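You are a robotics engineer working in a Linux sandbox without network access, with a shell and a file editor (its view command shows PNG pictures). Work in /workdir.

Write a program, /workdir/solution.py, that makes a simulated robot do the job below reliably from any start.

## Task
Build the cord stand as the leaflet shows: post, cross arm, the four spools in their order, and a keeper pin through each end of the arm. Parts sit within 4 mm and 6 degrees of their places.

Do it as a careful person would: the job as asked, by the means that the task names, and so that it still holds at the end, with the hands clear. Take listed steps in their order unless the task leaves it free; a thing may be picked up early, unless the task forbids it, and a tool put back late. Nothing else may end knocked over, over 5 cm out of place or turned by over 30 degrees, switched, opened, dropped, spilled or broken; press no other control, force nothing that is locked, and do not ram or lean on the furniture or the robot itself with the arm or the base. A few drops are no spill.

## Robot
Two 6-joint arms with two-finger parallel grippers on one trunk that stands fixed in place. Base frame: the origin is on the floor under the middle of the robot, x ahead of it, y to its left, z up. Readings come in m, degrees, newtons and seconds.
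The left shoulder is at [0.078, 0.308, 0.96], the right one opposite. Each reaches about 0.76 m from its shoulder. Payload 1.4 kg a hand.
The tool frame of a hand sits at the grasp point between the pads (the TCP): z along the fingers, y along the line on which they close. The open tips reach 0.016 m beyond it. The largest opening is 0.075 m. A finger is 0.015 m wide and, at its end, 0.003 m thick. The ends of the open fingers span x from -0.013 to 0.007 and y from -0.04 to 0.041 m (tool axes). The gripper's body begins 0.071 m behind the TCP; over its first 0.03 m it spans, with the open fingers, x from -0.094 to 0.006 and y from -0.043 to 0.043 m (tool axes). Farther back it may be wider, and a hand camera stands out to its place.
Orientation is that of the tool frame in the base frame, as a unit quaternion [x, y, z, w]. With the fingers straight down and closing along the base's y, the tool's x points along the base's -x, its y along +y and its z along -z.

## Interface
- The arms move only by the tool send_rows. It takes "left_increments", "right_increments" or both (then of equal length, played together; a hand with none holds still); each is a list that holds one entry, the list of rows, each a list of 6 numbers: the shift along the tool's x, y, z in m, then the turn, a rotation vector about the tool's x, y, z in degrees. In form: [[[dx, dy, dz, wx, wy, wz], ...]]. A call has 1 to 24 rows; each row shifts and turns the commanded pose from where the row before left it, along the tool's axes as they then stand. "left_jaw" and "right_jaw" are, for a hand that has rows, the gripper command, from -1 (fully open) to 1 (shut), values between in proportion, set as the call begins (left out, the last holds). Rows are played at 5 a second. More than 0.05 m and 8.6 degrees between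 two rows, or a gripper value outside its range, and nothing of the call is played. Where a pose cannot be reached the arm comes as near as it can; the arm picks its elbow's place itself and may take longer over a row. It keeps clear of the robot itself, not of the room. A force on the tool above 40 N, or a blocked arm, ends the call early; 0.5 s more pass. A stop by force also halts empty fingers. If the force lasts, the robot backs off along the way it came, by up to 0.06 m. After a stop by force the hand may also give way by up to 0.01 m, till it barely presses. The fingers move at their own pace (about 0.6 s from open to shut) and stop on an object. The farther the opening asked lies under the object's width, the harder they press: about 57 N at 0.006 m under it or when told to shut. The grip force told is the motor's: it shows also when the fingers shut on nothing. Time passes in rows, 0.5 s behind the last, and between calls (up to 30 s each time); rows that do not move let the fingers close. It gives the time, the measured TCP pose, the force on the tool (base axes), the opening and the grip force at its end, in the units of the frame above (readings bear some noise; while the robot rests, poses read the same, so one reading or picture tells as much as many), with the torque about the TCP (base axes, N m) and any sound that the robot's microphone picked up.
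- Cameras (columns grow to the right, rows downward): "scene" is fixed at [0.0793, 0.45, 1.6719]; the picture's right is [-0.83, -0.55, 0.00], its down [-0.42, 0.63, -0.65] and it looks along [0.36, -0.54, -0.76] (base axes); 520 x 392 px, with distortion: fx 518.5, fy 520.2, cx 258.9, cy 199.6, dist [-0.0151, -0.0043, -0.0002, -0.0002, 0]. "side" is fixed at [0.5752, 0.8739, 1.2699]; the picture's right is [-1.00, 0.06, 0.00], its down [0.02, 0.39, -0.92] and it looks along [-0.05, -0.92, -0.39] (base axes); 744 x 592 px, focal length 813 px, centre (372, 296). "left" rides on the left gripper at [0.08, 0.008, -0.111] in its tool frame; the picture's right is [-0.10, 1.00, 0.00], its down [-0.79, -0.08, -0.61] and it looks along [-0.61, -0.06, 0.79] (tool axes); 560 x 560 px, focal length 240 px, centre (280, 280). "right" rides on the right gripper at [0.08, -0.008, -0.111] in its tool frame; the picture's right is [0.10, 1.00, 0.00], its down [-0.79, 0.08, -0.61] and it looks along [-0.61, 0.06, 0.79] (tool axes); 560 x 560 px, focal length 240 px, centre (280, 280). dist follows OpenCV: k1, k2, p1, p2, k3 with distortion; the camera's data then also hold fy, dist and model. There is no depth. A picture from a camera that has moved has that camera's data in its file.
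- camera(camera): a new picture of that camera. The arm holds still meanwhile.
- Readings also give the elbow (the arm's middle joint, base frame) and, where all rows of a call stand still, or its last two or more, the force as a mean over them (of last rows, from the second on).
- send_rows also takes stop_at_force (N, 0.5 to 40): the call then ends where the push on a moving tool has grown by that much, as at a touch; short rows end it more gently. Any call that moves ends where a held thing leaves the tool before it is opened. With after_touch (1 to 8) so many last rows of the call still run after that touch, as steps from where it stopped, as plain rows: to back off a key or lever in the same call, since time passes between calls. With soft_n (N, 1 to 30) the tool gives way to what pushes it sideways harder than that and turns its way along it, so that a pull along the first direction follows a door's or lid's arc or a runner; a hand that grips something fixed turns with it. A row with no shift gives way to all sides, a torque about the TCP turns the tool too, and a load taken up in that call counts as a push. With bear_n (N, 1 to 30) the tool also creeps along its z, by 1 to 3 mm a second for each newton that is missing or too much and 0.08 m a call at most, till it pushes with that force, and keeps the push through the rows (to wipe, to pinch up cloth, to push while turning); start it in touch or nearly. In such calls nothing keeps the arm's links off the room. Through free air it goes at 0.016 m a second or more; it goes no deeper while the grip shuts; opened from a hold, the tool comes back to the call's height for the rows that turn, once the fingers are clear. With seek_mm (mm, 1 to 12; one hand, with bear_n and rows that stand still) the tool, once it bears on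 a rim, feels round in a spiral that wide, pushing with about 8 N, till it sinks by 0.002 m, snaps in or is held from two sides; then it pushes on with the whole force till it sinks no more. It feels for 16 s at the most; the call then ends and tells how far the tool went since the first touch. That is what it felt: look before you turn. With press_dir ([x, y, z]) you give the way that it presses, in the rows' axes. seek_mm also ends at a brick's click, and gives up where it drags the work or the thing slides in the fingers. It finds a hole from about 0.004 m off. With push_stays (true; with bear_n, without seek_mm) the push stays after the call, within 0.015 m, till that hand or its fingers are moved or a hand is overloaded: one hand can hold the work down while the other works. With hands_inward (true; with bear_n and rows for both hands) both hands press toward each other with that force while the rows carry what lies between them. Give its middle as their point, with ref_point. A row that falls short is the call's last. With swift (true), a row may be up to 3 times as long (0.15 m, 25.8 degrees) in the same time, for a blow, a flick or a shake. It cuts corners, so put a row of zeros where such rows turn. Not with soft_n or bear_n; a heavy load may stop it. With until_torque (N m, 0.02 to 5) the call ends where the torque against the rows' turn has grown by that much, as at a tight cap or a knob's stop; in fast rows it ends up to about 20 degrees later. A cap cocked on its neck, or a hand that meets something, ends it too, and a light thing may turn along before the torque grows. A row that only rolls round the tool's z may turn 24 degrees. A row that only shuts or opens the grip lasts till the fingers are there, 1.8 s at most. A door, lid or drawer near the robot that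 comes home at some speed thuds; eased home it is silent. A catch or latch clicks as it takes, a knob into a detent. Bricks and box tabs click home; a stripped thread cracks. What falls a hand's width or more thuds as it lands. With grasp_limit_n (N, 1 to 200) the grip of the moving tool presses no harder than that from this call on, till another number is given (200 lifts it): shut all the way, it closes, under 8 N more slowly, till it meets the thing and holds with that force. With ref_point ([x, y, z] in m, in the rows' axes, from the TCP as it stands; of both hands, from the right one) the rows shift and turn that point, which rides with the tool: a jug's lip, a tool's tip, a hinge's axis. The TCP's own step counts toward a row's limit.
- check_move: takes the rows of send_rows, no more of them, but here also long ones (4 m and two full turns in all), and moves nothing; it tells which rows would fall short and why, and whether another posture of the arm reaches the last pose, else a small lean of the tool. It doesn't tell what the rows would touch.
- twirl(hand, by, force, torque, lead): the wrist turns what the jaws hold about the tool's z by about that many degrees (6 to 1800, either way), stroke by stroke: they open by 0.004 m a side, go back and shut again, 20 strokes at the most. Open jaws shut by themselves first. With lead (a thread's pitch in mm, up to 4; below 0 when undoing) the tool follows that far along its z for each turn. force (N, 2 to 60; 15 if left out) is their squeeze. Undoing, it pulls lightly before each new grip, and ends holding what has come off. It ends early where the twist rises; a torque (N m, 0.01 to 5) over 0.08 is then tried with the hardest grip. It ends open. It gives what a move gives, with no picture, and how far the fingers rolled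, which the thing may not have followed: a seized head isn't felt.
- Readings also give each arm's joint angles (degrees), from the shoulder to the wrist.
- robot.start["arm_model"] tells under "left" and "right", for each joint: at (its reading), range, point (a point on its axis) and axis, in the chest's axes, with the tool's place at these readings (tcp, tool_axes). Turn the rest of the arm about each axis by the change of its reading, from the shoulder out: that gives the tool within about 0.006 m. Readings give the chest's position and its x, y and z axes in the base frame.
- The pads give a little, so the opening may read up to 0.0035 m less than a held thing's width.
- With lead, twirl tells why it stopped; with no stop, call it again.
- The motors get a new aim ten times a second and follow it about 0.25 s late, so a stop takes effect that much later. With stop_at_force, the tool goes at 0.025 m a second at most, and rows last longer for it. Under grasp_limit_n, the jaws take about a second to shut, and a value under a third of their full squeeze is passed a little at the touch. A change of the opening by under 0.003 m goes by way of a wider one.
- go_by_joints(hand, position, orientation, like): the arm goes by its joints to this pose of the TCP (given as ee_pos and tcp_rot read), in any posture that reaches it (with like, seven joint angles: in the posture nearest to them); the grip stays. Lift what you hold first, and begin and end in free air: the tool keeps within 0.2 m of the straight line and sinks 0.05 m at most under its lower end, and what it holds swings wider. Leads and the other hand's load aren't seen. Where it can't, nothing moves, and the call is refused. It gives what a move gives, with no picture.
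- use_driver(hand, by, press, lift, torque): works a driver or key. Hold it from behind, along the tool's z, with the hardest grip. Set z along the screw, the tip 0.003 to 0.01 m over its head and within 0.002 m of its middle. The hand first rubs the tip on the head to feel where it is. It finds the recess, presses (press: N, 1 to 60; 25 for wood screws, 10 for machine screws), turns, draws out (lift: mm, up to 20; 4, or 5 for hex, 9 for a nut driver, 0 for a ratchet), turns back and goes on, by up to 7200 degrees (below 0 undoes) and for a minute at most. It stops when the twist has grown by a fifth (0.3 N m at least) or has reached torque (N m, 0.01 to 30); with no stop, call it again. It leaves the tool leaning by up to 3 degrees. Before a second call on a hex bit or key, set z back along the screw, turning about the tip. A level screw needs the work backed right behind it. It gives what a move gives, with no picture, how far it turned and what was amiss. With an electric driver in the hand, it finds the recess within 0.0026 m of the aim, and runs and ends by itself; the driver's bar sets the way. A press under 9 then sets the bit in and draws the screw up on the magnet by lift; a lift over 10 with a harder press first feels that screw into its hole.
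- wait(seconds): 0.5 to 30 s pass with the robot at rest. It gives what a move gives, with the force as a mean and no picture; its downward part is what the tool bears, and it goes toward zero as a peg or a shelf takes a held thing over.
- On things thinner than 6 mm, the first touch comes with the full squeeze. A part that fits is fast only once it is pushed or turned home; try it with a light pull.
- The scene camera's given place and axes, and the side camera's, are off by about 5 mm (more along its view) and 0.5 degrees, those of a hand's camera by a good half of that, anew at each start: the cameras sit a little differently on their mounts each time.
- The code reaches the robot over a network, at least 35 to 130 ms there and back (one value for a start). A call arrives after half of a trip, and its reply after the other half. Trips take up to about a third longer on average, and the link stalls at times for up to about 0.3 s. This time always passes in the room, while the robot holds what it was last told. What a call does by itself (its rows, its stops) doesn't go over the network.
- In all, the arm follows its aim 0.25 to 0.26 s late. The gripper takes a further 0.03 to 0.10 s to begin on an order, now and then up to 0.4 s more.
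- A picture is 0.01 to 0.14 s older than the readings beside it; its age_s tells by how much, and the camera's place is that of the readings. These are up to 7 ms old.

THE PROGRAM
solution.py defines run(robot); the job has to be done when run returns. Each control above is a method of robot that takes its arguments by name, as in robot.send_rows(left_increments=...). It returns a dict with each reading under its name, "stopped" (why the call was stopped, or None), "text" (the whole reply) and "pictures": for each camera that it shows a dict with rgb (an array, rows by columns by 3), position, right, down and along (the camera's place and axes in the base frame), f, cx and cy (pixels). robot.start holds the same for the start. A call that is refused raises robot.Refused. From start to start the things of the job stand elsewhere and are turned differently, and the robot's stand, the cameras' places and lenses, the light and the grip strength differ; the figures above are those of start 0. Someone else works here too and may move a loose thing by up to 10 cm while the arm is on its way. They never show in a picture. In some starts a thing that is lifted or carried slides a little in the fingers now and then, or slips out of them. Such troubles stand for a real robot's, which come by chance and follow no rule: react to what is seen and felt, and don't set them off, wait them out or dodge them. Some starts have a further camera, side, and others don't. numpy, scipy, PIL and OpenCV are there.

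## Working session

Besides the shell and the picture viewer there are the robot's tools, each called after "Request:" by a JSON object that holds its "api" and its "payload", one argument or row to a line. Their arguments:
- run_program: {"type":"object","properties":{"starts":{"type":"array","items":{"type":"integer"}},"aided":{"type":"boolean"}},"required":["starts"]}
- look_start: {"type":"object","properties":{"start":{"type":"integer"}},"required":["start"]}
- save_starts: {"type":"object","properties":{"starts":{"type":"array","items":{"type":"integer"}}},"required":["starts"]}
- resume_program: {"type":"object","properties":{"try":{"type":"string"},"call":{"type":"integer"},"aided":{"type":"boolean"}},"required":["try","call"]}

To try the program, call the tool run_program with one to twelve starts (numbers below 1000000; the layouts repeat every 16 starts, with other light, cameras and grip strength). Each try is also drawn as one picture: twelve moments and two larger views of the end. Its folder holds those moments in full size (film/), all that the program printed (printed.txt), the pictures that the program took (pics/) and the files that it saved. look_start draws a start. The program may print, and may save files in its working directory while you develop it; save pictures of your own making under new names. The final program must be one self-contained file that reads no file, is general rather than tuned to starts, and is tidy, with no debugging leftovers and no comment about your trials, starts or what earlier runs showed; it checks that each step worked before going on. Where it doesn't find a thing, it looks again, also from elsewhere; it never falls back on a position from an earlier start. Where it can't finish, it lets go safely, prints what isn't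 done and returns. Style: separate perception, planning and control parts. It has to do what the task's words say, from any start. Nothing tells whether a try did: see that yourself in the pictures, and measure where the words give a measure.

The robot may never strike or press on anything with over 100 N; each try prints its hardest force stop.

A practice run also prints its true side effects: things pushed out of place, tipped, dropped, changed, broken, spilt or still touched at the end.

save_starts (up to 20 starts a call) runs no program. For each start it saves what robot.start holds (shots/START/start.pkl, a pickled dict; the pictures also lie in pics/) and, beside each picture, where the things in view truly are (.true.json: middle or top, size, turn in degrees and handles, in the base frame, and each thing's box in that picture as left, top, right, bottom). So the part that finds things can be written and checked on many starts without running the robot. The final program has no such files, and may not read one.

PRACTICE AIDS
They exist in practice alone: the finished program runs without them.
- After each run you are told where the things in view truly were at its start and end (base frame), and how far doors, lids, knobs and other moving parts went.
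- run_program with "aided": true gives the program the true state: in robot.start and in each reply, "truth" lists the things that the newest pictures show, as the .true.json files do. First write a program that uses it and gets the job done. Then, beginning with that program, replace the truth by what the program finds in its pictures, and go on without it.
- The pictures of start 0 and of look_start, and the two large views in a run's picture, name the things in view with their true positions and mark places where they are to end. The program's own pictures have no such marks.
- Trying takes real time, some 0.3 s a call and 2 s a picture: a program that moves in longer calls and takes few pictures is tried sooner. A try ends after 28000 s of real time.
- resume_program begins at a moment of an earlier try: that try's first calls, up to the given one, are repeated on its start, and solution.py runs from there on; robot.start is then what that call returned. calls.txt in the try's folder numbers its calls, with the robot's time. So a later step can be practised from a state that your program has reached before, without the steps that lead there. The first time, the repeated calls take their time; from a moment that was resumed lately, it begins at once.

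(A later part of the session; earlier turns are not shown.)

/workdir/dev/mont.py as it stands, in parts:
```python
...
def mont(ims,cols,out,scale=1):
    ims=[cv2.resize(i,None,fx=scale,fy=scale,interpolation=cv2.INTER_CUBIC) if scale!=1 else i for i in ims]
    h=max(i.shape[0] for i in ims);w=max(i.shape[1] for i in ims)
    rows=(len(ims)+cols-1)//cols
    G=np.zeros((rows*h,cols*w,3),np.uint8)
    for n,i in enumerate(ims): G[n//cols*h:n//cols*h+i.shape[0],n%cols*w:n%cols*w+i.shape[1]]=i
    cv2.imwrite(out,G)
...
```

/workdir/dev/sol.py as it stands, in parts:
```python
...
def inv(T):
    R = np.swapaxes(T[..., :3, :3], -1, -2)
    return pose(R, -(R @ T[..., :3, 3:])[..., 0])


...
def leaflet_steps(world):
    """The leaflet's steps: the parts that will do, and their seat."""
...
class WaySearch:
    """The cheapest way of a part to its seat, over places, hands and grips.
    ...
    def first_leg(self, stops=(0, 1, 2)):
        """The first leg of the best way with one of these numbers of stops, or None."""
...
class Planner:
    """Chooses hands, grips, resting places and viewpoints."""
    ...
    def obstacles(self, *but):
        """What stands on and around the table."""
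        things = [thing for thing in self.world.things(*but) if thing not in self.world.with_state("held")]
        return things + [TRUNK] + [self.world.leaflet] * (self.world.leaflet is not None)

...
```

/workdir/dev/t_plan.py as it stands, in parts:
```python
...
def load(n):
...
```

```bash
cd /workdir; cat src/h_arm.py src/i_job.py
```

```text
# ============================================================================
# CONTROL
# ============================================================================

class Arm:
    """Drives one arm. Its joints are soft and stick, so the command leads them by their friction."""

    FRICTION = np.array([0.3, 1.1, 1.1, 0.75, 0.6, 0.55]) * DEG
    DROOP = np.array([0, 0, -0.33, 0, 0, 0]) * DEG
    STIFFNESS = np.array([80.0, 80, 80, 10, 10, 10])
    STILL = np.array([0.04, 0.04, 0.05, 0.09, 0.11, 0.2]) * DEG
    FAST, SLOW = 0.030, 0.008

    def __init__(self, robot, body, bodies):
        self.robot, self.body, self.bodies = robot, body, bodies
        self.lead = np.array([self.DROOP - self.FRICTION, self.DROOP + self.FRICTION])
        self.command = None

    def _read(self, reply):
        for body in self.bodies.values():
            body.read(reply)

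    def _anchor(self):
        """Rows count from the commanded pose, so set that to a known one where the arm stands."""
        T = self.body.chain.fk(self.body.motors + self.lead.mean(0))
        try:
            self._read(self.robot.go_by_joints(hand=self.body.side, position=T[:3, 3].tolist(),
                                               orientation=Rotation.from_matrix(T[:3, :3]).as_quat().tolist()))
        except self.robot.Refused:
            pass
        self.command = T

    def _send(self, poses, **options):
        """Command these poses one after another; Trouble if the robot stops or falls short."""
        side, rows, last = self.body.side, [], self.command
        for T in poses:
            x = gap(last, T)
            count = int(max(norm(x[:3]) / 0.047, norm(x[3:]) / (8.2 * DEG))) + 1
            between = nudge(last, np.linspace(0, 1, count + 1)[:, None] * x)
            rows += (gap(between[:-1], between[1:]) / np.repeat([1, DEG], 3)).tolist()
            last = T
        for first in range(0, len(rows), 24):
            self.command = None
            reply = self.robot.send_rows(**{side + "_increments": [rows[first:first + 24]]}, **options)
            self._read(reply)
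            if "commanded pose is now the measured one" in f"{reply['stopped']} {reply['text']}":
                self.command = self.body.chain.fk(self.body.motors)
                raise Blocked(f"the {side} arm was blocked")
            if reply["stopped"] or "out of reach" in reply["text"]:
                raise Trouble(f"the {side} arm was stopped: {reply['stopped'] or 'out of reach'}")
        self.command = last

    def follow(self, path, pace=FAST, push=None, touching=False):
        """Go through true joint angles at a pace (m a row). push = (force, point in the tool frame)."""
        body = self.body
        if self.command is None:
            self._anchor()
        path = np.vstack([body.q, path])
        if np.isnan(path).any():
            raise Trouble("a pose is out of reach")
        steps = gap(body.chain.fk(path[:-1]), body.chain.fk(path[1:]))
        length = np.r_[0, np.cumsum(np.maximum(norm(steps[:, :3]), 0.28 * norm(steps[:, 3:])) + 1e-9)]
        marks = np.linspace(0, length[-1], int(length[-1] / pace) + 2)[1:]
        at, way, commands = body.q.copy(), np.zeros(6), []
        for q in np.stack([np.interp(marks, length, column) for column in path.T], 1):
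            moves = np.abs(q - at) > self.STILL
            way[moves], at[moves] = np.sign(q - at)[moves], q[moves]
            aim = at - body.model.bend(body.torque(at), np.where(way == 0, body.slack, way))
            torque = -body.load_torque(at)
            if push is not None:
                torque += push[0] @ body.chain.jacobian(at, push[1])[:3]
            middle = aim + self.lead.mean(0) + torque / self.STIFFNESS
            commands.append(middle + way * np.ptp(self.lead, axis=0) / 2)
        self._send(body.chain.fk(np.array(commands + commands[-1:] * 3 + [middle])))
        if not touching and push is None:
            self._learn(aim - body.motors, way)

    def _learn(self, short, way):
        """Adapt the lead to how far each joint fell short of its aim."""
        change = np.clip(short, -0.7 * DEG, 0.7 * DEG) * np.where(np.abs(short) > 0.4 * DEG, 0.55, 0.15)
        self.lead += np.array([way < 0, way > 0]) * change
        usual = self.DROOP + np.outer([-1, 1], self.FRICTION)
        self.lead = np.clip(self.lead, usual - self.FRICTION - 0.3 * DEG, usual + self.FRICTION + 0.3 * DEG)

    def straight(self, T, pace=SLOW, **options):
        self.follow(self.body.model.ik(line(self.body.tool.T, T)[1:]), pace, **options)

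    def reach(self, T, within, point=ORIGIN, free=ORIGIN, tries=4):
        """Go straight to a pose and correct till a point of the tool is there. Along free, less care is taken."""
        for _ in range(tries):
            miss = apply(self.body.tool.T, point) - apply(T, point)
            miss -= 0.7 * free * (miss @ free)
            if norm(miss) < within and norm(gap(self.body.tool.T, T)[3:]) < 1.2 * DEG:
                return
            self.straight(T)

    def jaws(self, opening, force=200):
        """Open the fingers so far, or shut them for 0."""
        if self.command is None:
            self._anchor()
        jaw = float(np.clip(1 - 2 * opening / WIDEST, -1, 1))
        self._send([self.command] * 4, **{self.body.side + "_jaw": jaw}, grasp_limit_n=force)


# ----------------------------------------------------------------------------
# Both arms: moving about, looking, taking and putting down
# ----------------------------------------------------------------------------

# Points of the board's left half to look at (m), each with a line of sight.
FIRST_SIGHTS = (((0.0, 0.27), (0.35, 0.1, -1)), ((0.03, 0.08), (0.5, -0.45, -1)), ((0.08, 0.2), (0.8, -0.1, -1)))
MORE_SIGHTS = (((-0.15, 0.12), (0, -0.3, -1)), ((-0.12, 0.4), (0, 0.3, -1)), ((0.18, 0.05), (0.8, -0.6, -1)),
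               ((0.18, 0.35), (0.8, 0.3, -1)), ((-0.04, 0.05), (0.4, -1, -0.6)), ((0.0, 0.5), (0.3, 0.5, -1)))


class Crew:
    """The two arms with their cameras."""

    def __init__(self, robot):
        self.world = World()
        self.bodies = {side: Body(robot.start, side) for side in SIDES}
        self.arms = {body: Arm(robot, body, self.bodies) for body in self.bodies.values()}
        self.eyes = Eyes(robot, self.world, self.bodies)
        self.planner = Planner(self.world, self.bodies)
        self.last_view = None

    def go(self, body, q):
        """Bring an arm to a posture by a free path."""
        path = None if np.isnan(q).any() else self.planner.space(body).route(q, body.opening)
        if path is None:
            raise Trouble(f"no free path for the {body.side} arm")
        self.arms[body].follow(path[1:])

    def open(self, body, opening):
        if abs(opening - body.opening) > 2 * MM:
            self.arms[body].jaws(opening)

    def park(self, body):
        """Put an arm out of the way, beside the board."""
        sign = SIDES[body.side]
        T = shift(0.27, 0.49 * sign, 1.0) @ turn(2, 25 * sign) @ turn(1, 180)
        if norm(body.tool.T[:3, 3] - T[:3, 3]) > 0.04:
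            self.go(body, body.model.ik(T))

    def rise(self, body):
        """Lift a hand above whatever may lie on the table unseen."""
        height = self.world.board.T[2, 3] + 0.12 - body.tool.T[2, 3]
        if height > 0.02:
            with contextlib.suppress(Trouble):
                self.go(body, self.planner.space(body).raised(body.q, height))

    def look(self, body):
        """A placed picture from a hand; what it shows of the loose parts is taken in."""
        view = self.eyes.look(body.side) or self.eyes.look(body.side)
        if view is None:
            raise Trouble(f"the {body.side} camera's picture could not be placed")
        self.eyes.review(view)
        self.last_view = view
        return view

    def look_at(self, body, point, wish, distance=0.38):
        """A placed picture of a point, about along a wished line of sight; None if the hand can't get one."""
        with contextlib.suppress(Trouble):
            self.park(self.planner.other(body))
            q, _ = self.planner.viewpoint(body, np.array([point + 0.03 * EZ]), distance,
                                          lambda sights: 4 * norm(sights - unit(wish)) ** 2)
            if q is not None:
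                self.go(body, q)
                return self.look(body)
        return None

    def tour(self, sights):
        """Pictures of the whole table, each half by its own hand."""
        for side, sign in SIDES.items():
            for (x, y), wish in sights:
                point = apply(self.world.board.T, (x, y * sign, -0.03))
                yield self.look_at(self.bodies[side], point, np.array(wish) * (1, sign, 1))

    def survey(self):
        """Find the board and the parts; the pictures also teach each arm where it truly is."""
        world = self.world
        views = self.eyes.find_board(False) or self.eyes.find_board(True)
        if not views:
            raise Trouble("the board was not found")
        Finder(world, views).find(world.post)
        views += self.tour(FIRST_SIGHTS)
        world.post.state = "lost"
        finder = Finder(world, [view for view in views if view is not None])
        world.leaflet = finder.leaflet()
        for part in world.parts:
            finder.find(part)

    def _more_views(self, part):
        """Ever more pictures in which a lost part may show, the cheapest first."""
        yield [self.last_view]
        for body in self.arms:
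            self.rise(body)
        yield [self.eyes.look(name) for name in self.eyes.fixed]
        if part.cov is not None:
            point = np.r_[part.centre()[:2], self.world.board.T[2, 3]]
            for body in sorted(self.arms, key=lambda body: norm(body.chain.base - point)):
                outward = unit((point - body.chain.base) * (1, 1, 0))
                for swing in (0, 50, -50):
                    yield [self.look_at(body, point, spin(2, swing * DEG) @ outward * (0.5 + abs(swing) / 100) - EZ, 0.3)]
        for view in self.tour(FIRST_SIGHTS + MORE_SIGHTS):
            yield [view]

    def search(self, part):
        """Look for a lost part from one place after another. True if it was found."""
        views = []
        for more in self._more_views(part):
            more = [view for view in more if view is not None]
            views = views[-3:] + more
            if more and Finder(self.world, views).find(part):
                return True
        return False

    def take(self, part, leg):
        """Grip a part, lift it and see how it sits in the hand."""
        body, arm, kind = leg.body, self.arms[leg.body], part.kind
        tool, away = leg.take.tool, leg.take.away
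        grip, known = inv(leg.source) @ tool, self.world.with_state("loose")
        self.park(self.planner.other(body))
        self.go(body, body.model.ik(moved(tool, away)))
        self.open(body, leg.take.opening)
        for share in (0.4, 0.0):
            self.look(body)
            if known != self.world.with_state("loose"):
                raise Trouble("a part has been moved")
            tool = nearest_twin(kind, part.T, leg.source) @ grip
            change = gap(leg.take.tool, tool)
            if norm(change[:3]) > 6 * MM or norm(change[3:]) > 8 * DEG:
                raise Trouble(f"the {part.name} lies otherwise than planned")
            arm.reach(moved(tool, share * away), 1.5 * MM if share else 1 * MM, 10 * MM * EZ)
        off = gap(body.tool.T, tool) * (1, 0, 1, 0, 1, 0)
        arm.jaws(0)
        self.last_view = None
        if abs(body.opening - leg.width) > 5.5 * MM:
            arm.jaws(leg.take.opening)
            arm.straight(moved(tool, away), touching=True)
            self.look(body)
            raise Trouble(f"the fingers missed the {part.name}")
        part.T, part.state, body.held = nudge(np.eye(4), off) @ inv(grip), "held", part
        part.parent, part.cov = body.tool, grip_doubt(kind, part.T, 1.0, 2.0)
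        arm.straight(moved(body.tool.T, LIFT * EZ), touching=True)

    def release(self, body, visit):
        """Open the fingers and back off; the part counts as loose where it was let go."""
        part, arm = body.held, self.arms[body]
        part.hang_on(None)
        part.state, body.held = "loose", None
        part.cov = loose_doubt(part.kind, part.T, 1.5, 3)
        arm.jaws(visit.opening)
        self.last_view = None
        arm.straight(moved(body.tool.T, visit.away), touching=True)

    def put_down(self, part, leg):
        """Leave the held part at a resting place."""
        body, arm = leg.body, self.arms[leg.body]
        self.go(body, body.model.ik(moved(leg.target @ inv(part.T), 0.03 * EZ)))
        if not self.eyes.measure([self.look(body)], part):
            raise Trouble(f"the {part.name} does not show in the hand")
        tool = leg.target @ inv(part.T)
        arm.reach(moved(tool, 4 * MM * EZ), 1.5 * MM)
        arm.straight(moved(tool, -1 * MM * EZ), touching=True)
        self.release(body, leg.give)
        self.look(body)


# ----------------------------------------------------------------------------
# Fitting one part
# ----------------------------------------------------------------------------

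class Fitting:
    """Brings a held part into its seat while the other hand's camera watches from the side."""

    def __init__(self, crew, part, leg, seat):
        self.crew, self.part, self.leg, self.seat = crew, part, leg, seat
        self.body, self.arm, self.watcher = leg.body, crew.arms[leg.body], None
        self.twin = inv(seat.goal()) @ leg.target
        self.axis = seat.goal()[:3, 2]

    def tool_at(self, out):
        return self.seat.goal(out) @ self.twin @ inv(self.part.T)

    def tip(self):
        """The part's leading point, in the tool frame."""
        return apply(self.part.T @ inv(self.twin), self.seat.tip)

    def miss(self):
        """How far the leading point is from its place, in the seat's axes."""
        return apply(inv(self.seat.goal()) @ self.body.tool.T, self.tip()) - self.seat.tip

    def views(self):
        """New pictures, with the stand measured in them."""
        views = [self.crew.look(self.body)]
        with contextlib.suppress(Trouble):
            views += [self.crew.look(self.watcher)] if self.watcher else []
        for thing in self.seat.base.chain()[::-1]:
            if thing in self.crew.world.parts:
                self.crew.eyes.measure(views, thing)
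        return views

    def inspect(self):
        if self.crew.eyes.measure(self.views(), self.part) is False:
            raise Trouble(f"the {self.part.name} does not show in the hand")
        note("   miss", self.miss() / MM, gap(self.tool_at(0), self.body.tool.T)[3:] / DEG)

    def post_watcher(self):
        crew, seat, other = self.crew, self.seat, self.crew.planner.other(self.body)
        home = self.tool_at(seat.let_go)
        tools = [self.tool_at(seat.depth), self.tool_at(seat.depth / 2), home, moved(home, self.leg.give.away)]
        postures = [q for q in self.body.model.ik(np.array(tools)) if not np.isnan(q).any()]
        points = np.array([apply(seat.goal(seat.depth + out), seat.tip) for out in (0.003, 0.015)])
        q = crew.planner.watchpoint(other, self.body, postures, points, self.axis)
        if q is not None:
            with contextlib.suppress(Trouble):
                crew.go(other, q)
                self.watcher = other
        note("watcher", q is not None, self.watcher is not None)

    def align(self):
        """Hold the leading point just before the mouth of the seat."""
        seat = self.seat
        for _ in range(3):
            self.arm.reach(self.tool_at(seat.depth + 4 * MM), seat.slack, self.tip(), self.axis, 6)
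            self.inspect()
            if norm(self.miss()[:2]) < 1.3 * seat.slack:
                return

    def enter(self):
        """Try to go in; True if the part did, else it is drawn back."""
        seat, arm = self.seat, self.arm
        arm.straight(self.tool_at(seat.depth - 9 * MM), 4 * MM, touching=True)
        note("entered", self.miss() / MM, self.body.force)
        self.inspect()
        if self.miss()[2] < seat.depth - 5 * MM and norm(self.miss()[:2]) < 3 * MM:
            return True
        arm.straight(moved(self.body.tool.T, self.axis * (seat.depth + 6 * MM - self.miss()[2])), touching=True)
        return False

    def slide_home(self):
        seat, arm, body = self.seat, self.arm, self.body
        if self.miss()[2] > seat.let_go + 1 * MM:
            arm.straight(self.tool_at(seat.let_go), 5 * MM, touching=True)
        note("slid", self.miss() / MM, body.force)
        for share in (1, 1.5, 2) if seat.force else ():
            with contextlib.suppress(Blocked):
                arm.straight(moved(body.tool.T, -self.axis * (max(self.miss()[2], 0) + 1 * MM)),
                             push=(-self.axis * share * seat.force, self.tip()))
            note("pushed", self.miss() / MM, body.force)
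            arm.straight(body.tool.T, touching=True)
            self.inspect()
            if self.miss()[2] < 1.2 * MM:
                break

    def run(self):
        """Returns how far out of its seat the part is in the end, or None if it is not in it."""
        crew, body, seat = self.crew, self.body, self.seat
        crew.park(crew.planner.other(body))
        crew.go(body, body.model.ik(self.tool_at(seat.depth + HOVER + 0.01)))
        self.post_watcher()
        self.inspect()
        for _ in range(6):
            self.align()
            if self.enter():
                break
        else:
            raise Trouble(f"the {self.part.name} did not enter")
        self.slide_home()
        crew.release(body, self.leg.give)
        self.part.state = "lost"
        return crew.eyes.find_in_seat(self.views(), self.part, seat)


# ----------------------------------------------------------------------------
# The job
# ----------------------------------------------------------------------------

class Job:
    """Builds the parts in, in the leaflet's order."""

    def __init__(self, robot):
        self.crew = Crew(robot)
        self.world, self.planner = self.crew.world, self.crew.planner

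    def notice_drops(self):
        for body, arm in self.crew.arms.items():
            if body.held is not None:
                arm.jaws(0)
                if body.opening < 2 * MM:
                    body.held.hang_on(None)
                    body.held.state, body.held = "lost", None
                    self.crew.last_view = None

    def plan(self, parts, seat):
        """The part to use for a seat and its next leg."""
        options = []
        for part in [part for part in parts if part.state == "held"] or [p for p in parts if p.state == "loose"]:
            obstacles = self.planner.obstacles(part)
            leg = WaySearch(self.planner, part, seat, obstacles, obstacles).first_leg()
            if leg is not None:
                options.append((part, leg))
        if not options:
            raise Trouble(f"no way to bring the {parts[0].name} to its place")
        return min(options, key=lambda option: option[1].cost)

    def advance(self, parts, seat):
        """Do the next thing that brings one of these parts to the seat. True once it is there."""
        crew = self.crew
        if not self.world.with_state("held"):
            for part in self.world.with_state("lost"):
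                crew.search(part)
        part, leg = self.plan(parts, seat)
        note("leg", part.name, part.state, leg.body.side, leg.final, leg.cost)
        if part.state == "loose":
            crew.take(part, leg)
        elif not leg.final:
            crew.put_down(part, leg)
        else:
            out = Fitting(crew, part, leg, seat).run()
            note("RESULT", part.name, out and out / MM, part.state, gap(seat.T, part.T) / POSE_UNITS)
            return out is not None
        return False

    def install(self, parts, seat):
        troubles = 0
        for _ in range(30):
            try:
                if self.advance(parts, seat):
                    return
            except Trouble as trouble:
                note("TROUBLE", trouble)
                troubles += 1
                if troubles > 5:
                    raise
                self.notice_drops()
        raise Trouble(f"the {parts[0].name} could not be brought to its place")

    def run(self):
        self.crew.survey()
        for parts, seat in leaflet_steps(self.world):
            self.install(parts, seat)
        for body in self.crew.arms:
            self.crew.park(body)


def note(*words):
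    pass


def run(robot):
    try:
        Job(robot).run()
    except Trouble as trouble:
        print("Not done:", trouble)
```

```bash
cd /workdir; cat dev/tail.py dev/build.py dev/ov.py dev/snap.py dev/t_plan.py dev/t_start.py; ls runs shots
```

```text
import time as _time, pickle as _pickle, os as _os, traceback as _tb
np.set_printoptions(precision=1, suppress=True, linewidth=200)
_S = dict(n=0, t0=_time.process_time(), clock=0, calls=0, sets=[], log=None, out=None, truth=None, views={})
def note(*w): print(f"[{_S['calls']:3d} {_S['clock']:4.0f}s p{_S['n']:02d}]", *[round(float(x), 2) if isinstance(x, (float, np.floating)) else x for x in w], flush=True, file=_S['out'])
class _Rec:
    def __init__(s, r): s.r, s.start, s.Refused = r, r.start, r.Refused; _S['log'] = open('log.pkl', 'wb'); s._dump('start', {}, r.start)
    def _dump(s, name, kw, rep):
        d = dict(rep); d['pictures'] = {k: dict(v, rgb=cv2.imencode('.png', v['rgb'])[1]) for k, v in rep.get('pictures', {}).items()}
        _pickle.dump((name, kw, d), _S['log']); _S['log'].flush()
    def __getattr__(s, name):
        def f(**kw):
            try: rep = getattr(s.r, name)(**kw)
            except s.Refused as e: note('REFUSED', name, e); raise
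            _S['calls'] += 1; _S['clock'] = rep.get('clock', _S['clock']); s._dump(name, kw, rep)
            if name == 'camera': _S['n'] += 1; _S['truth'] = rep.get('truth')
            else:
                _flush()
                odd = [l for l in rep['text'].splitlines() if not l.startswith(('left_', 'right_', 'clock', 'chest', 'stops so far', 'stopped in')) and 'joints allow' not in l]
                if rep['stopped'] or odd: note('text', rep['stopped'], ' | '.join(odd)[:300])
            return rep
        return f
def _flush():
    for n, view in _S['views'].values():
        last = {}
        for e, p, r in _S['sets']:
            if e.view is view: last[id(e.thing.shape), id(e.thing) if isinstance(e.thing, Part) else 0] = (p, e.found, e.trust, r)
        _pickle.dump(('overlay', n, list(last.values())), _S['log'])
    _S['sets'], _S['views'] = [], {}
_fit = fit
def fit(views, things, scene, free, *a, **k):
    sets, covs = _fit(views, things, scene, free, *a, **k)
    if isinstance(things[0], Part) or things[0].parent is not None or len(things) > 1:
        _S['sets'] += [(e, np.float32(e.view.project(apply(e.thing.world(), e.points))[0]), np.float32(e.residuals())) for e in sets]
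    _S['last'] = support(sets, *things)
    return sets, covs
_take = Eyes._take
def _take2(s, name): v = _take(s, name); v.number = _S['n']; _S['views'][id(v)] = (_S['n'], v); return v
Eyes._take = _take2
_look = Eyes.look
def _look2(s, name):
    b = s.bodies.get(name); T = b and b.tool.T; v = _look(s, name)
    x = gap(T, b.tool.T) / POSE_UNITS if b else np.zeros(6)
    if v is None or _S['last'][0] < .9 or _S['last'][1] < 500 or norm(x[:3]) > 2.5 or not b: note('look', name, v is not None, np.round(_S['last'][0], 2), int(_S['last'][1]), x)
    return v
Eyes.look = _look2
def _node(n): return (n.world(), n.T, n.cov)
def _snap(eyes, views, part, what):
    W = eyes.world
    d = dict(what=what, board=W.board.T, foot=_node(W.foot), part=W.parts.index(part), parts=[(p.state, *_node(p)) for p in W.parts],
             views=[(v.number, v.eye.world(), v.tones[0, 0].copy(), [(n.world(), _SHAPES.index(n.shape)) for n in v.robot]) for v in views])
    _pickle.dump(('snap', _S['n'], d), _S['log'])
_SHAPES = [FINGER_SHAPES[1], FINGER_SHAPES[-1], *LINKS, PALM, CAMERA]
_measure = Eyes.measure
def _measure2(s, views, part):
    _snap(s, views, part, 'measure')
    T = part.T; r = _measure(s, views, part); x = gap(T @ pose(p=part.shape.centre), part.T @ pose(p=part.shape.centre)) / POSE_UNITS
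    if r is False or r is None and part.state == 'held' or r and (_S['last'][0] < .75 or norm(x[:3]) > 1. or norm(x[3:]) > 1.5): note('      measure', part.name, part.state, r, np.round(_S['last'][0], 2), int(_S['last'][1]), x)
    return r
Eyes.measure = _measure2
_find = Finder.find
def _find2(s, part, near=None):
    r = _find(s, part, near); note('find', part.name, r, r and apply(inv(s.world.board.T), part.centre()) / MM); return r
Finder.find = _find2
_reach = Arm.reach
def _reach2(s, T, within, point=ORIGIN, *a, **k):
    n = _S['calls']; _reach(s, T, within, point, *a, **k); m = (apply(s.body.tool.T, point) - apply(T, point)) / MM
    if _S['calls'] - n > 3 or norm(m) > 2: note('      reach', _S['calls'] - n, 'calls, miss', m, gap(s.body.tool.T, T)[3:] / DEG)
Arm.reach = _reach2
_jaws = Arm.jaws
def _jaws2(s, *a, **k):
    _jaws(s, *a, **k)
    if not a[0]: note('   jaws', s.body.side, round(s.body.opening / MM, 1))
Arm.jaws = _jaws2
_send = Arm._send
def _send2(s, poses, **k):
    _pickle.dump(('command', s.body.side, (s.command, np.array(poses), s.lead.copy(), s.body.motors.copy(), s.body.held is not None)), _S['log']); _send(s, poses, **k)
Arm._send = _send2
_run = run
def run(robot):
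    _S['out'] = open('notes.txt', 'w')
    try: _run(_Rec(robot))
    except Exception: print(_tb.format_exc())
    _flush(); _S['log'].flush(); note('END cpu', _time.process_time() - _S['t0'])
import glob,sys,os
ROOT=os.path.dirname(os.path.dirname(os.path.abspath(__file__)))
def source(upto='z'): return ''.join(open(f).read() for f in sorted(glob.glob(ROOT+'/src/*.py')) if os.path.basename(f)[0]<=upto)
if __name__=='__main__':
    s=source(); open(ROOT+'/dev/sol.py','w').write(s)
    open(ROOT+'/solution.py','w').write(s+''.join('\n\n'+open(f).read() for f in sys.argv[1:]))
"""ov.py RUN n[,x,y,r] ... -> v/ov.png : pictures with the last fitted edges"""
import sys,pickle,cv2,numpy as np,glob
sys.path.insert(0,'/workdir/dev')
from mont import mont
def stream(run):
    f=open(glob.glob(f'/workdir/runs/{run}*')[0]+'/log.pkl','rb')
    while True:
        try: yield pickle.load(f)
        except Exception: return
def load(run):
    pics,ov,n={}, {},0
    for a,b,c in stream(run):
        if a=='camera': n+=1; pics[n]=c['pictures'][b['camera']]; pics[n]['name']=b['camera']
        elif a=='overlay': ov[b]=c
    return pics,ov
def draw(p,sets,scale,plain=False):
    im=cv2.resize(cv2.imdecode(p['rgb'],1)[...,::-1].copy(),None,fx=scale,fy=scale,interpolation=cv2.INTER_CUBIC)
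    for P,F,Tr,R in ([] if plain else sets):
        for a,b,t,x in zip(P,F,Tr,R):
            a=np.int32(((np.clip(a,-999,2000)+.5)*scale-.5)*16); b=np.int32(((b+.5)*scale-.5)*16)
            col=(0,255,0) if t>.2 and abs(x)<1 else (0,0,255) if t>.2 else (255,0,255)
            if t>.2 and abs(x)>=1: cv2.line(im,a,b,col,1,cv2.LINE_AA,4)
            cv2.circle(im,a,12,col,-1,cv2.LINE_AA,4)
    return im
if __name__=='__main__':
    pics,ov=load(sys.argv[1]); ims=[]; args=[a for a in sys.argv[2:] if a[0]!='-']; size=560 if len(args)>2 else 760
    if len(args)>6: size=400
    for a in args:
        n,x,y,r=(list(map(int,a.split(',')))+[280,280,280])[:4]; s=size/(2*r)
        im=draw(pics[n],ov.get(n,[]),s,'-p' in sys.argv); im=cv2.copyMakeBorder(im,900,900,900,900,0)
        im=im[900+int((y-r)*s):,900+int((x-r)*s):][:size,:size].copy(); cv2.putText(im,f"{n} {pics[n]['name']}",(4,16),0,.55,(0,255,255),1); ims.append(im)
    mont(ims,min(len(ims),2 if len(ims) in (2,4) else 3 if len(ims)<=6 else 4),'/workdir/v/ov.png')
import sys; sys.path.insert(0,'/workdir/dev')
from sol import *
import ov
from mont import mont
np.set_printoptions(precision=2,suppress=True,linewidth=200)
SHAPES=[FINGER_SHAPES[1],FINGER_SHAPES[-1],*LINKS,PALM,CAMERA]
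class Log:
    def __init__(s,run):
        s.pics,s.snaps,n={}, [],0
        for a,b,c in ov.stream(run):
            if a=='camera': n+=1; s.pics[n]=dict(c['pictures'][b['camera']],name=b['camera'],truth=c.get('truth'))
            elif a=='snap': c['n']=b; s.snaps.append(c)
        s.W=World()
    def load(s,d):
        W=s.W; W.board.T=d['board']; W.foot.T,W.foot.cov=d['foot'][1:]
        for p,(state,Tw,T,cov) in zip(W.parts,d['parts']):
            p.state,p.T,p.cov=state,T,cov; p.parent=None if np.allclose(Tw,T) else Node(Tw@inv(T))
        V=[]
        for n,eye,t0,robot in d['views']:
            pic=dict(s.pics[n],rgb=cv2.imdecode(s.pics[n]['rgb'],1)); v=View(pic,Node(eye),[Node(T,None,SHAPES[k]) for T,k in robot]); v.tones+=t0-v.tones[0,0]; v.number=n; V.append(v)
        return W,V,W.parts[d['part']]
    def get(s,n,name,k=0): return s.load([d for d in s.snaps if d['n']==n and name in s.W.parts[d['part']].name][k])
def picture(view,sets,at,r,size=560,label=''):
    c=view.project(at)[0]; sc=size/(2*r)
    M=np.array([[sc,0,size/2-c[0]*sc],[0,sc,size/2-c[1]*sc]]); im=cv2.warpAffine(np.uint8(np.clip(view.rgb,0,255))[...,::-1].copy(),M,(size,size),flags=cv2.INTER_CUBIC)
    f=lambda p: np.int32((np.clip(p,-999,2000)*sc+M[:,2])*16)
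    for e in sets:
        if e.view is view:
            for a,b,t,x in zip(view.project(apply(e.thing.world(),e.points))[0],e.found,e.trust,e.residuals()):
                col=(0,255,0) if t>.2 and abs(x)<1 else (0,0,255) if t>.2 else (255,0,255)
                if t>.2 and abs(x)>=1: cv2.line(im,f(a),f(b),col,1,cv2.LINE_AA,4)
                cv2.circle(im,f(a),14,col,-1,cv2.LINE_AA,4)
    cv2.putText(im,f'{view.number} {label}',(4,16),0,.55,(0,255,255),1); return im
def edges(view,things,scene):
    S=[Edges(view,t,scene) for t in things]
    for e in S: e.search(np.ones(len(e.points)))
    return S
def pair(L,n,name,k=-1):
    """both views with the holder's tool as a shared node"""
    W,V,p=L.get(n,name,k); own=V[0]; tool=Node(own.robot[-1].T,cov=spread(2,2,2,.5,.5,.5))
    own.eye.hang_on(tool); F=own.robot[-3:-1]
    for f in F+[own.robot[-1]]: f.hang_on(tool)
    if p.state=='held': p.hang_on(tool)
    if len(V)>1: V[1].robot[:2]=F; V[1].eye.cov=spread(2,2,2,.5,.5,.5)
    return W,V,p,tool,F
import sys; sys.path.insert(0,'dev')
from t_start import *
def load(n):
    for m in (n,n+16,n-16):
        try: d=pickle.load(open(f'v/world{m}.pkl','rb'))
        except FileNotFoundError: continue
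        if all(s=='loose' for s,_ in d['parts']): break
    robot=Still(n); W=World(); B={h:Body(robot.start,h) for h in SIDES}
    W.board.T=pose(p=d['bt'])
    for p,(s,T) in zip(W.parts,d['parts']):
        p.state,p.T=s,W.board.T@T
        if s=='loose' and not any(norm(p.T[:3,3]-S[:3,3])<.006 for S in W.sockets(p)): p.T=W.set_down(p.T,p.shape)
    return W,B
def show(T): 
    z=T[:3,2]; return f"tilt {np.degrees(np.arccos(-z[2])):3.0f} az {np.degrees(np.arctan2(z[1],z[0])):4.0f}"
for n in map(int,sys.argv[1:]):
    W,B=load(n); P=Planner(W,B); print('layout',n,W.board.T[:2,3])
    for parts,seat in leaflet_steps(W):
        part=next((p for p in parts if p.state=='loose'),None)
        if part is None: print('   missing'); continue
        for k in range(4):
            t=time.time(); r=WaySearch(P,part,seat,P.obstacles(part),P.obstacles(part)).first_leg()
            if r is None: print(f'   {part.name:12s} NO WAY {time.time()-t:.1f}s',(inv(W.board.T)@part.T)[:3,3]*1000); break
            leg,c=r,r.cost
            if c>1.6 or not leg.final: print(f"   {part.name:12s} {leg.body.side:5s} {'fit ' if leg.final else 'park'} cost {c:4.1f} w {leg.width*1000:.0f} take[{show(leg.take.tool)} open {(leg.take.opening-leg.width)*1000:2.0f} c {leg.take.cost:.1f}] give[{show(leg.give.tool)} open {(leg.give.opening-leg.width)*1000:2.0f} c {leg.give.cost:.1f}] {time.time()-t:.1f}s")
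            part.T=leg.target
            if leg.final: break
        part.state='built'; part.parent=seat.base; part.T=seat.T
import sys,pickle,time,json,glob; sys.path.insert(0,'dev')
from sol import *
from mont import mont
from draw import draw
np.set_printoptions(precision=2,suppress=True,linewidth=200)
def truth(n):
    d={}
    for f in glob.glob(f'shots/{n%16+16}/pics/*.true.json')+glob.glob(f'shots/{n%16}/pics/*.true.json'):
        for t in json.load(open(f))['things']: d[(t['name'],tuple(np.round(t['centre'],2)))]=t
    return list(d.values())
class Still:
    def __init__(s,n): s.start=pickle.load(open(f'shots/{n}/start.pkl','rb'))
    def camera(s,camera): return s.start
def one(n,verbose=True):
    t0=time.time(); robot=Still(n); W=World(); B={h:Body(robot.start,h) for h in SIDES}; E=Eyes(robot,W,B)
    T=truth(n); foot=[t for t in T if 'foot' in t['name']][0]['centre']; bt=np.array([foot[0]+.04,foot[1],.749])
    V=E.find_board(False); V+=[E.look(c) for c in SIDES]; print(n,[v is not None for v in V],end=' '); V=[v for v in V if v]
    F=Finder(W,V); W.leaflet=F.leaflet(); print('leaflet',W.leaflet and W.leaflet.shape.low)
    for p in W.parts:
        ok=F.find(p); key={'post':'post','cross arm':'cross','keeper pin':'pin'}.get(p.name,p.name.split()[0])
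        c=apply(inv(W.board.T),p.centre())+bt; tt=[t for t in T if key in t['name']]
        if tt:
            t=min(tt,key=lambda t:norm(c-t['centre'])); e=(c-t['centre'])*1000
        if verbose and (not ok or not tt or norm(e)>3): print('   ',p.name,ok,e if tt else None)
    pickle.dump(dict(parts=[(p.state,inv(W.board.T)@p.T) for p in W.parts],bt=bt,leaflet=W.leaflet and W.leaflet.shape.corners),open(f'v/world{n}.pkl','wb'))
    return W,B,E,V
if __name__=='__main__':
    for n in map(int,sys.argv[1:]): one(n)
runs:
002_start2
003_start1
004_start1
005_start1
006_start17
006_start18
008_start18
008_start27
009_start33
009_start34
009_start35
009_start43
010_start34

shots:
0
1
10
11
12
13
14
15
16
17
18
19
2
20
21
22
23
24
25
26
27
28
29
3
30
31
4
5
6
7
8
9
```

```bash
cd /workdir; python dev/build.py dev/tail.py; ls v | head -80; time (python dev/t_plan.py 0 1 2 3 4 5 6 7 > v/plan_a.txt 2>&1 & python dev/t_plan.py 8 9 10 11 12 13 14 15 > v/plan_b.txt 2>&1; wait); cat v/plan_a.txt v/plan_b.txt
```

```text
a.png
b.png
ba.pkl
ba00.png
ba01.png
ba02.png
ba03.png
ba04.png
ba05.png
ba06.png
ba07.png
ba08.png
ba09.png
ba10.png
ba11.png
ba12.png
ba13.png
ba14.png
ba15.png
ba16.png
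ba17.png
ba18.png
ba19.png
ba20.png
ba21.png
ba22.png
ba23.png
ba24.png
ba25.png
ba26.png
ba27.png
ba28.png
ba29.png
ba30.png
ba31.png
ba32.png
ba33.png
ba34.png
ba35.png
ba36.png
ba37.png
ba38.png
ba39.png
ba40.png
ba41.png
ba42.png
ba43.png
ba44.png
c.png
cam1.pkl
lab0.pkl
lab1.pkl
leaf.png
ov.png
recs.pkl
rough.pkl
scenes0.png
scenes1.png
scenes2.png
scenes3.png
side0.png
sides0.png
sides1.png
sides2.png
sides3.png
world0.pkl
world1.pkl
world10.pkl
world11.pkl
world12.pkl
world13.pkl
world14.pkl
world15.pkl
world16.pkl
world17.pkl
world18.pkl
world19.pkl
world2.pkl
world20.pkl
world21.pkl
layout 0 [ 0.53 -0.07]
   black spool  left  fit  cost  4.8 w 44 take[tilt  22 az  -57 open 13 c 3.1] give[tilt  80 az  -10 open 20 c 0.7] 0.6s
   green spool  NO WAY 0.0s [169.58   7.16  16.17]
   keeper pin   right fit  cost  4.6 w 13 take[tilt  36 az   66 open 20 c 0.0] give[tilt  60 az  -30 open  5 c 3.9] 1.8s
layout 1 [ 0.47 -0.03]
   keeper pin   right fit  cost  6.3 w 13 take[tilt  26 az  133 open  8 c 1.2] give[tilt  60 az  -10 open  5 c 4.4] 2.9s
layout 2 [0.47 0.03]
layout 3 [0.42 0.03]
   keeper pin   right fit  cost  5.1 w 13 take[tilt  33 az   79 open 20 c 0.0] give[tilt  60 az  120 open 20 c 3.9] 2.8s
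layout 4 [0.42 0.03]
   blue spool   left  fit  cost  2.7 w 44 take[tilt  22 az  -44 open  8 c 2.7] give[tilt  41 az  -15 open 20 c 0.0] 0.4s
   keeper pin   NO WAY 0.1s [   1.71 -111.18    6.5 ]
layout 5 [ 0.47 -0.12]
   cross arm    right fit  cost  1.7 w 12 take[tilt  43 az   41 open 20 c 0.0] give[tilt  60 az   -0 open 20 c 0.1] 0.1s
   keeper pin   NO WAY 0.1s [ -49.15 -109.11    6.58]
layout 6 [ 0.42 -0.03]
   blue spool   left  fit  cost  2.6 w 44 take[tilt  31 az  -43 open 20 c 0.0] give[tilt  41 az  -49 open 20 c 2.0] 0.2s
   keeper pin   right park cost 10.2 w 13 take[tilt  46 az   45 open  8 c 1.5] give[tilt  50 az   30 open 20 c 0.8] 3.4s
   keeper pin   right park cost  4.2 w 13 take[tilt  30 az   30 open 20 c 0.0] give[tilt  30 az   90 open 20 c 0.0] 2.4s
layout 7 [0.53 0.03]
   keeper pin   right park cost 15.2 w 13 take[tilt   9 az  -29 open 20 c 0.1] give[tilt  10 az   30 open 20 c 0.0] 4.3s
   keeper pin   right park cost 11.4 w 13 take[tilt  50 az   30 open 20 c 0.8] give[tilt  50 az   60 open 13 c 3.3] 4.3s
   keeper pin   left  fit  cost  3.0 w 13 take[tilt  30 az -120 open  8 c 2.6] give[tilt  60 az  -70 open 20 c 0.0] 0.8s
layout 8 [0.42 0.03]
   black spool  left  fit  cost  2.6 w 44 take[tilt  50 az -103 open 20 c 2.2] give[tilt  61 az  -62 open 20 c 0.0] 0.2s
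   keeper pin   right park cost  4.2 w 13 take[tilt  31 az  104 open 20 c 0.0] give[tilt  30 az   90 open 20 c 0.0] 2.2s
layout 9 [0.42 0.07]
layout 10 [0.53 0.07]
   red spool    left  fit  cost  1.6 w 44 take[tilt  15 az  -27 open 20 c 1.2] give[tilt  61 az   12 open 20 c 0.2] 0.7s
   blue spool   left  park cost  4.6 w 44 take[tilt  41 az  -11 open 20 c 0.0] give[tilt  40 az  -50 open 20 c 0.0] 1.0s
   keeper pin   NO WAY 3.0s [  62.55 -302.93    6.44]
   keeper pin   NO WAY 2.1s [ -46.58 -181.8     6.54]
layout 11 [ 0.53 -0.07]
   cross arm    right fit  cost  2.5 w 12 take[tilt  48 az   22 open 20 c 0.0] give[tilt  61 az  -17 open 20 c 0.0] 0.1s
layout 12 [0.42 0.07]
   keeper pin   NO WAY 1.1s [ -66.48 -188.3     6.82]
layout 13 [ 0.47 -0.03]
   black spool  left  fit  cost  2.0 w 44 take[tilt  41 az  -17 open  8 c 1.7] give[tilt  67 az  -44 open 20 c 0.0] 0.6s
   keeper pin   NO WAY 1.7s [-103.98 -254.83    6.5 ]
   keeper pin   NO WAY 1.2s [ -13.12 -163.18    6.7 ]
layout 14 [0.42 0.03]
   keeper pin   NO WAY 1.1s [ -93.26 -193.56    6.46]
   keeper pin   NO WAY 1.0s [ -94.95 -112.52    6.42]
layout 15 [ 0.42 -0.12]
   cross arm    right fit  cost  1.6 w 12 take[tilt  30 az  -60 open 20 c 0.0] give[tilt  33 az  114 open 20 c 0.0] 0.0s
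   blue spool   left  fit  cost  2.4 w 44 take[tilt  20 az  -77 open 20 c 0.0] give[tilt  71 az  -21 open 20 c 1.5] 0.2s
   keeper pin   NO WAY 1.0s [ -37.46 -134.53    6.94]
   keeper pin   right fit  cost  4.5 w 13 take[tilt  28 az  -97 open 20 c 0.0] give[tilt  60 az  -30 open  5 c 3.8] 2.7s
real	0m55.000s
user	1m35.596s
sys	0m0.291s
```

```bash
cd /workdir; cat dev/mont.py dev/draw.py; ls shots/10/pics shots/12/pics; python - <<'E'
import sys; sys.path.insert(0,'dev')
from mont import mont
import cv2,glob
ims=[]
for n in (0,4,5,10,12,13,14,15):
    f=glob.glob(f'shots/{n}/pics/*scene.png')[0]
    im=cv2.imread(f); cv2.putText(im,str(n),(4,20),0,.7,(0,0,255),2); ims.append(im)
mont(ims,3,'v/a.png')
E
```

```text
import sys,cv2,numpy as np
def mont(ims,cols,out,scale=1):
    ims=[cv2.resize(i,None,fx=scale,fy=scale,interpolation=cv2.INTER_CUBIC) if scale!=1 else i for i in ims]
    h=max(i.shape[0] for i in ims);w=max(i.shape[1] for i in ims)
    rows=(len(ims)+cols-1)//cols
    G=np.zeros((rows*h,cols*w,3),np.uint8)
    for n,i in enumerate(ims): G[n//cols*h:n//cols*h+i.shape[0],n%cols*w:n%cols*w+i.shape[1]]=i
    cv2.imwrite(out,G)
if __name__=='__main__':
    out,cols,scale=sys.argv[1],int(sys.argv[2]),float(sys.argv[3])
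    ims=[]
    for f in sys.argv[4:]:
        i=cv2.imread(f); cv2.putText(i,f.split('/')[-1][:-4],(3,14),0,0.5,(0,255,255),1); ims.append(i)
    mont(ims,cols,out,scale)
import cv2,numpy as np
from sol import apply
def draw(view,sets,scale=2,box=None):
    im=cv2.resize(np.uint8(np.clip(view.rgb,0,255))[...,::-1],None,fx=scale,fy=scale,interpolation=cv2.INTER_CUBIC).copy()
    for e in sets:
        if e.view is not view or not len(e.points): continue
        p=view.project(apply(e.thing.world(),e.points))[0]; r=e.residuals()
        for a,b,t,x in zip(p,e.found,e.trust,r):
            a=np.int32(((a+.5)*scale-.5)*16); b=np.int32(((b+.5)*scale-.5)*16)
            col=(0,255,0) if t>.2 and abs(x)<1 else (0,0,255) if t>.2 else (255,0,255)
            if t>.2 and abs(x)>=1: cv2.line(im,a,b,col,1,cv2.LINE_AA,4)
            cv2.circle(im,a,12,col,-1,cv2.LINE_AA,4)
    if box is not None:
        x,y,r=box; im=cv2.copyMakeBorder(im,*[r*scale]*4,0); x=int(np.clip(x,0,view.size[0]));y=int(np.clip(y,0,view.size[1])); im=im[y*scale:(y+2*r)*scale,x*scale:(x+2*r)*scale]
    return im
shots/10/pics:
000_left.json
000_left.png
000_left.true.json
000_right.json
000_right.png
000_right.true.json
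000_scene.json
000_scene.png
000_scene.true.json
000_side.json
000_side.png
000_side.true.json

shots/12/pics:
000_left.json
000_left.png
000_left.true.json
000_right.json
000_right.png
000_right.true.json
000_scene.json
000_scene.png
000_scene.true.json
000_side.json
000_side.png
000_side.true.json
```

View /workdir/v/a.png

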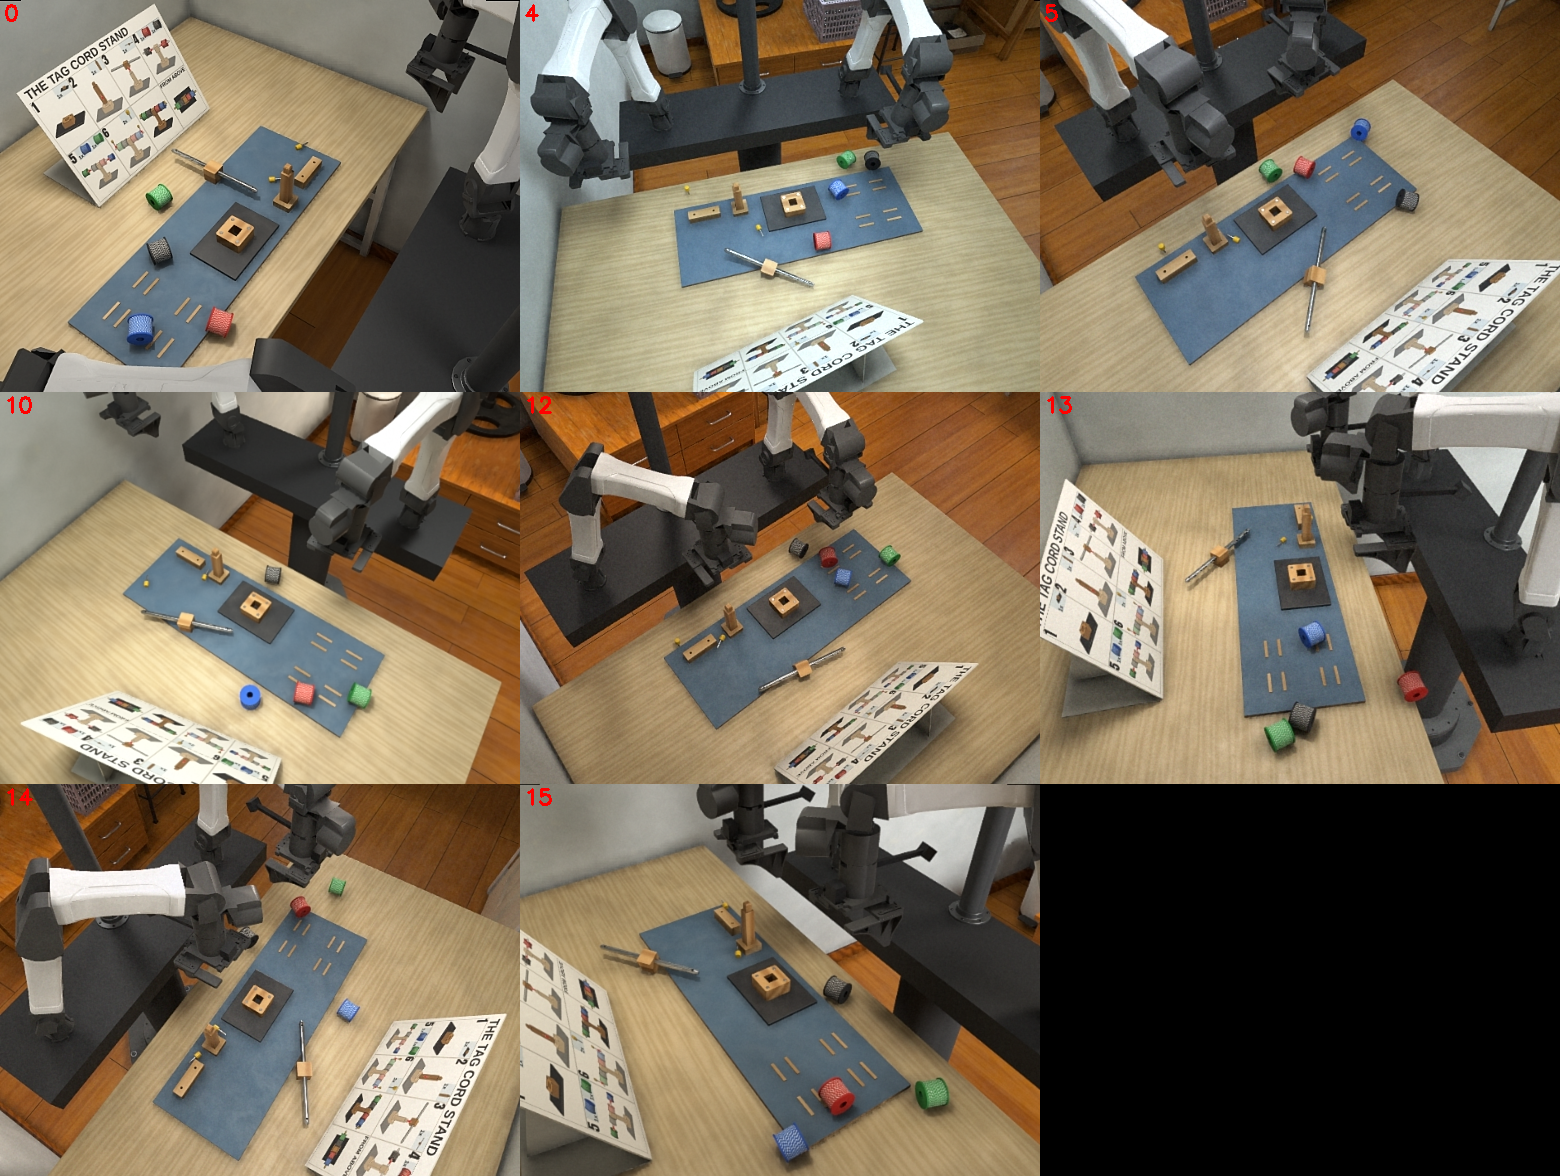

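```bash
cd /workdir; cat > dev/t_why.py <<'E'
import sys; sys.path.insert(0,'dev')
args=sys.argv[1:]; sys.argv=sys.argv[:1]
from t_plan import *
for n in map(int,args):
    W,B=load(n); P=Planner(W,B); print('layout',n,W.board.T[:2,3])
    for parts,seat in leaflet_steps(W):
        part=next((p for p in parts if p.state=='loose'),None)
        if part is None: continue
        S=WaySearch(P,part,seat,P.obstacles(part),P.obstacles(part)); g0=(S.costs[0].min(2)<np.inf).sum(1); g1=(S.costs[1].min(2)<np.inf).sum(1)
        r=S.first_leg()
        if r is None or r.cost>6:
            Tb=inv(W.board.T)@part.T
            print('  ',part.name,r and r.cost,Tb[:3,3]*1000,'axis',Tb[:3,2],'guess',g0,g1)
            for pl in (0,1):
                v=[(k,x.cost) for k,x in S.visits.items() if k[0]==pl]; print('      place',pl,len(v),'finite',sum(c<np.inf for _,c in v), sorted([round(c,1) for _,c in v if c<np.inf])[:5], 'left', (S.costs[pl].min(2)<np.inf).sum(1))
        part.state='built'; part.parent=seat.base; part.T=seat.T
E
python dev/t_why.py 0 1 6 7 10 12 13 14 15
```

```text
layout 0 [ 0.53 -0.07]
   green spool None [169.58   7.16  16.17] axis [ 0.14  0.99 -0.07] guess [0 0] [17  9]
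      place 0 0 finite 0 [] left [0 0]
      place 1 0 finite 0 [] left [17  9]
layout 1 [ 0.47 -0.03]
   keeper pin 6.3490973699464455 [ -43.83 -203.83    6.84] axis [ 0.68 -0.73  0.08] guess [ 2 24] [34 30]
      place 0 43 finite 14 [np.float64(1.1), np.float64(1.2), np.float64(1.4), np.float64(2.1), np.float64(2.2)] left [ 2 10]
      place 1 63 finite 13 [np.float64(0.0), np.float64(3.8), np.float64(4.3), np.float64(4.3), np.float64(4.4)] left [34 26]
layout 6 [ 0.42 -0.03]
   keeper pin 10.23752889368592 [ -28.43 -175.83    6.8 ] axis [ 0.71  0.7  -0.07] guess [ 0 12] [35 32]
      place 0 14 finite 2 [np.float64(1.5), np.float64(2.0)] left [0 2]
      place 1 90 finite 30 [np.float64(0.0), np.float64(0.0), np.float64(0.0), np.float64(0.0), np.float64(0.2)] left [32 28]
layout 7 [0.53 0.03]
   keeper pin 15.225204780402906 [ -62.12 -318.34    6.51] axis [ 0.88 -0.48 -0.03] guess [ 0 11] [37 20]
      place 0 11 finite 8 [np.float64(0.0), np.float64(0.0), np.float64(0.1), np.float64(0.7), np.float64(0.9)] left [0 8]
      place 1 124 finite 41 [np.float64(0.0), np.float64(0.0), np.float64(0.0), np.float64(0.0), np.float64(0.3)] left [37 12]
layout 10 [0.53 0.07]
   keeper pin None [  62.55 -302.93    6.44] axis [0.77 0.64 0.01] guess [0 8] [30 33]
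      place 0 6 finite 6 [0.0, 0.0, 0.0, 0.0, 0.0] left [0 8]
      place 1 83 finite 27 [np.float64(0.0), np.float64(0.4), np.float64(1.2), np.float64(1.2), np.float64(1.4)] left [28 33]
   keeper pin None [ -46.58 -181.8     6.54] axis [ 1.    0.01 -0.03] guess [ 4 12] [37 17]
      place 0 16 finite 2 [np.float64(3.6), np.float64(4.4)] left [0 2]
      place 1 56 finite 6 [np.float64(0.0), np.float64(0.0), np.float64(0.0), np.float64(0.0), np.float64(0.2)] left [37  7]
layout 12 [0.42 0.07]
   keeper pin None [ -66.48 -188.3     6.82] axis [-0.47  0.88 -0.08] guess [ 8 22] [34 20]
      place 0 31 finite 0 [] left [0 0]
      place 1 0 finite 0 [] left [34 20]
layout 13 [ 0.47 -0.03]
   keeper pin None [-103.98 -254.83    6.5 ] axis [-0.01 -1.    0.02] guess [ 0 34] [25 37]
      place 0 34 finite 0 [] left [0 0]
      place 1 0 finite 0 [] left [25 37]
   keeper pin None [ -13.12 -163.18    6.7 ] axis [-0.66 -0.75 -0.06] guess [0 8] [34 30]
      place 0 10 finite 0 [] left [0 0]
      place 1 0 finite 0 [] left [34 30]
layout 14 [0.42 0.03]
   keeper pin None [ -93.26 -193.56    6.46] axis [ 0.26  0.97 -0.02] guess [ 4 10] [32 35]
      place 0 14 finite 0 [] left [0 0]
      place 1 0 finite 0 [] left [32 35]
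   keeper pin None [ -94.95 -112.52    6.42] axis [-1.    0.08 -0.01] guess [6 8] [34 33]
      place 0 14 finite 0 [] left [0 0]
      place 1 0 finite 0 [] left [34 33]
layout 15 [ 0.42 -0.12]
   keeper pin None [ -37.46 -134.53    6.94] axis [0.4  0.91 0.1 ] guess [0 3] [16 34]
      place 0 4 finite 0 [] left [0 0]
      place 1 0 finite 0 [] left [16 34]
```

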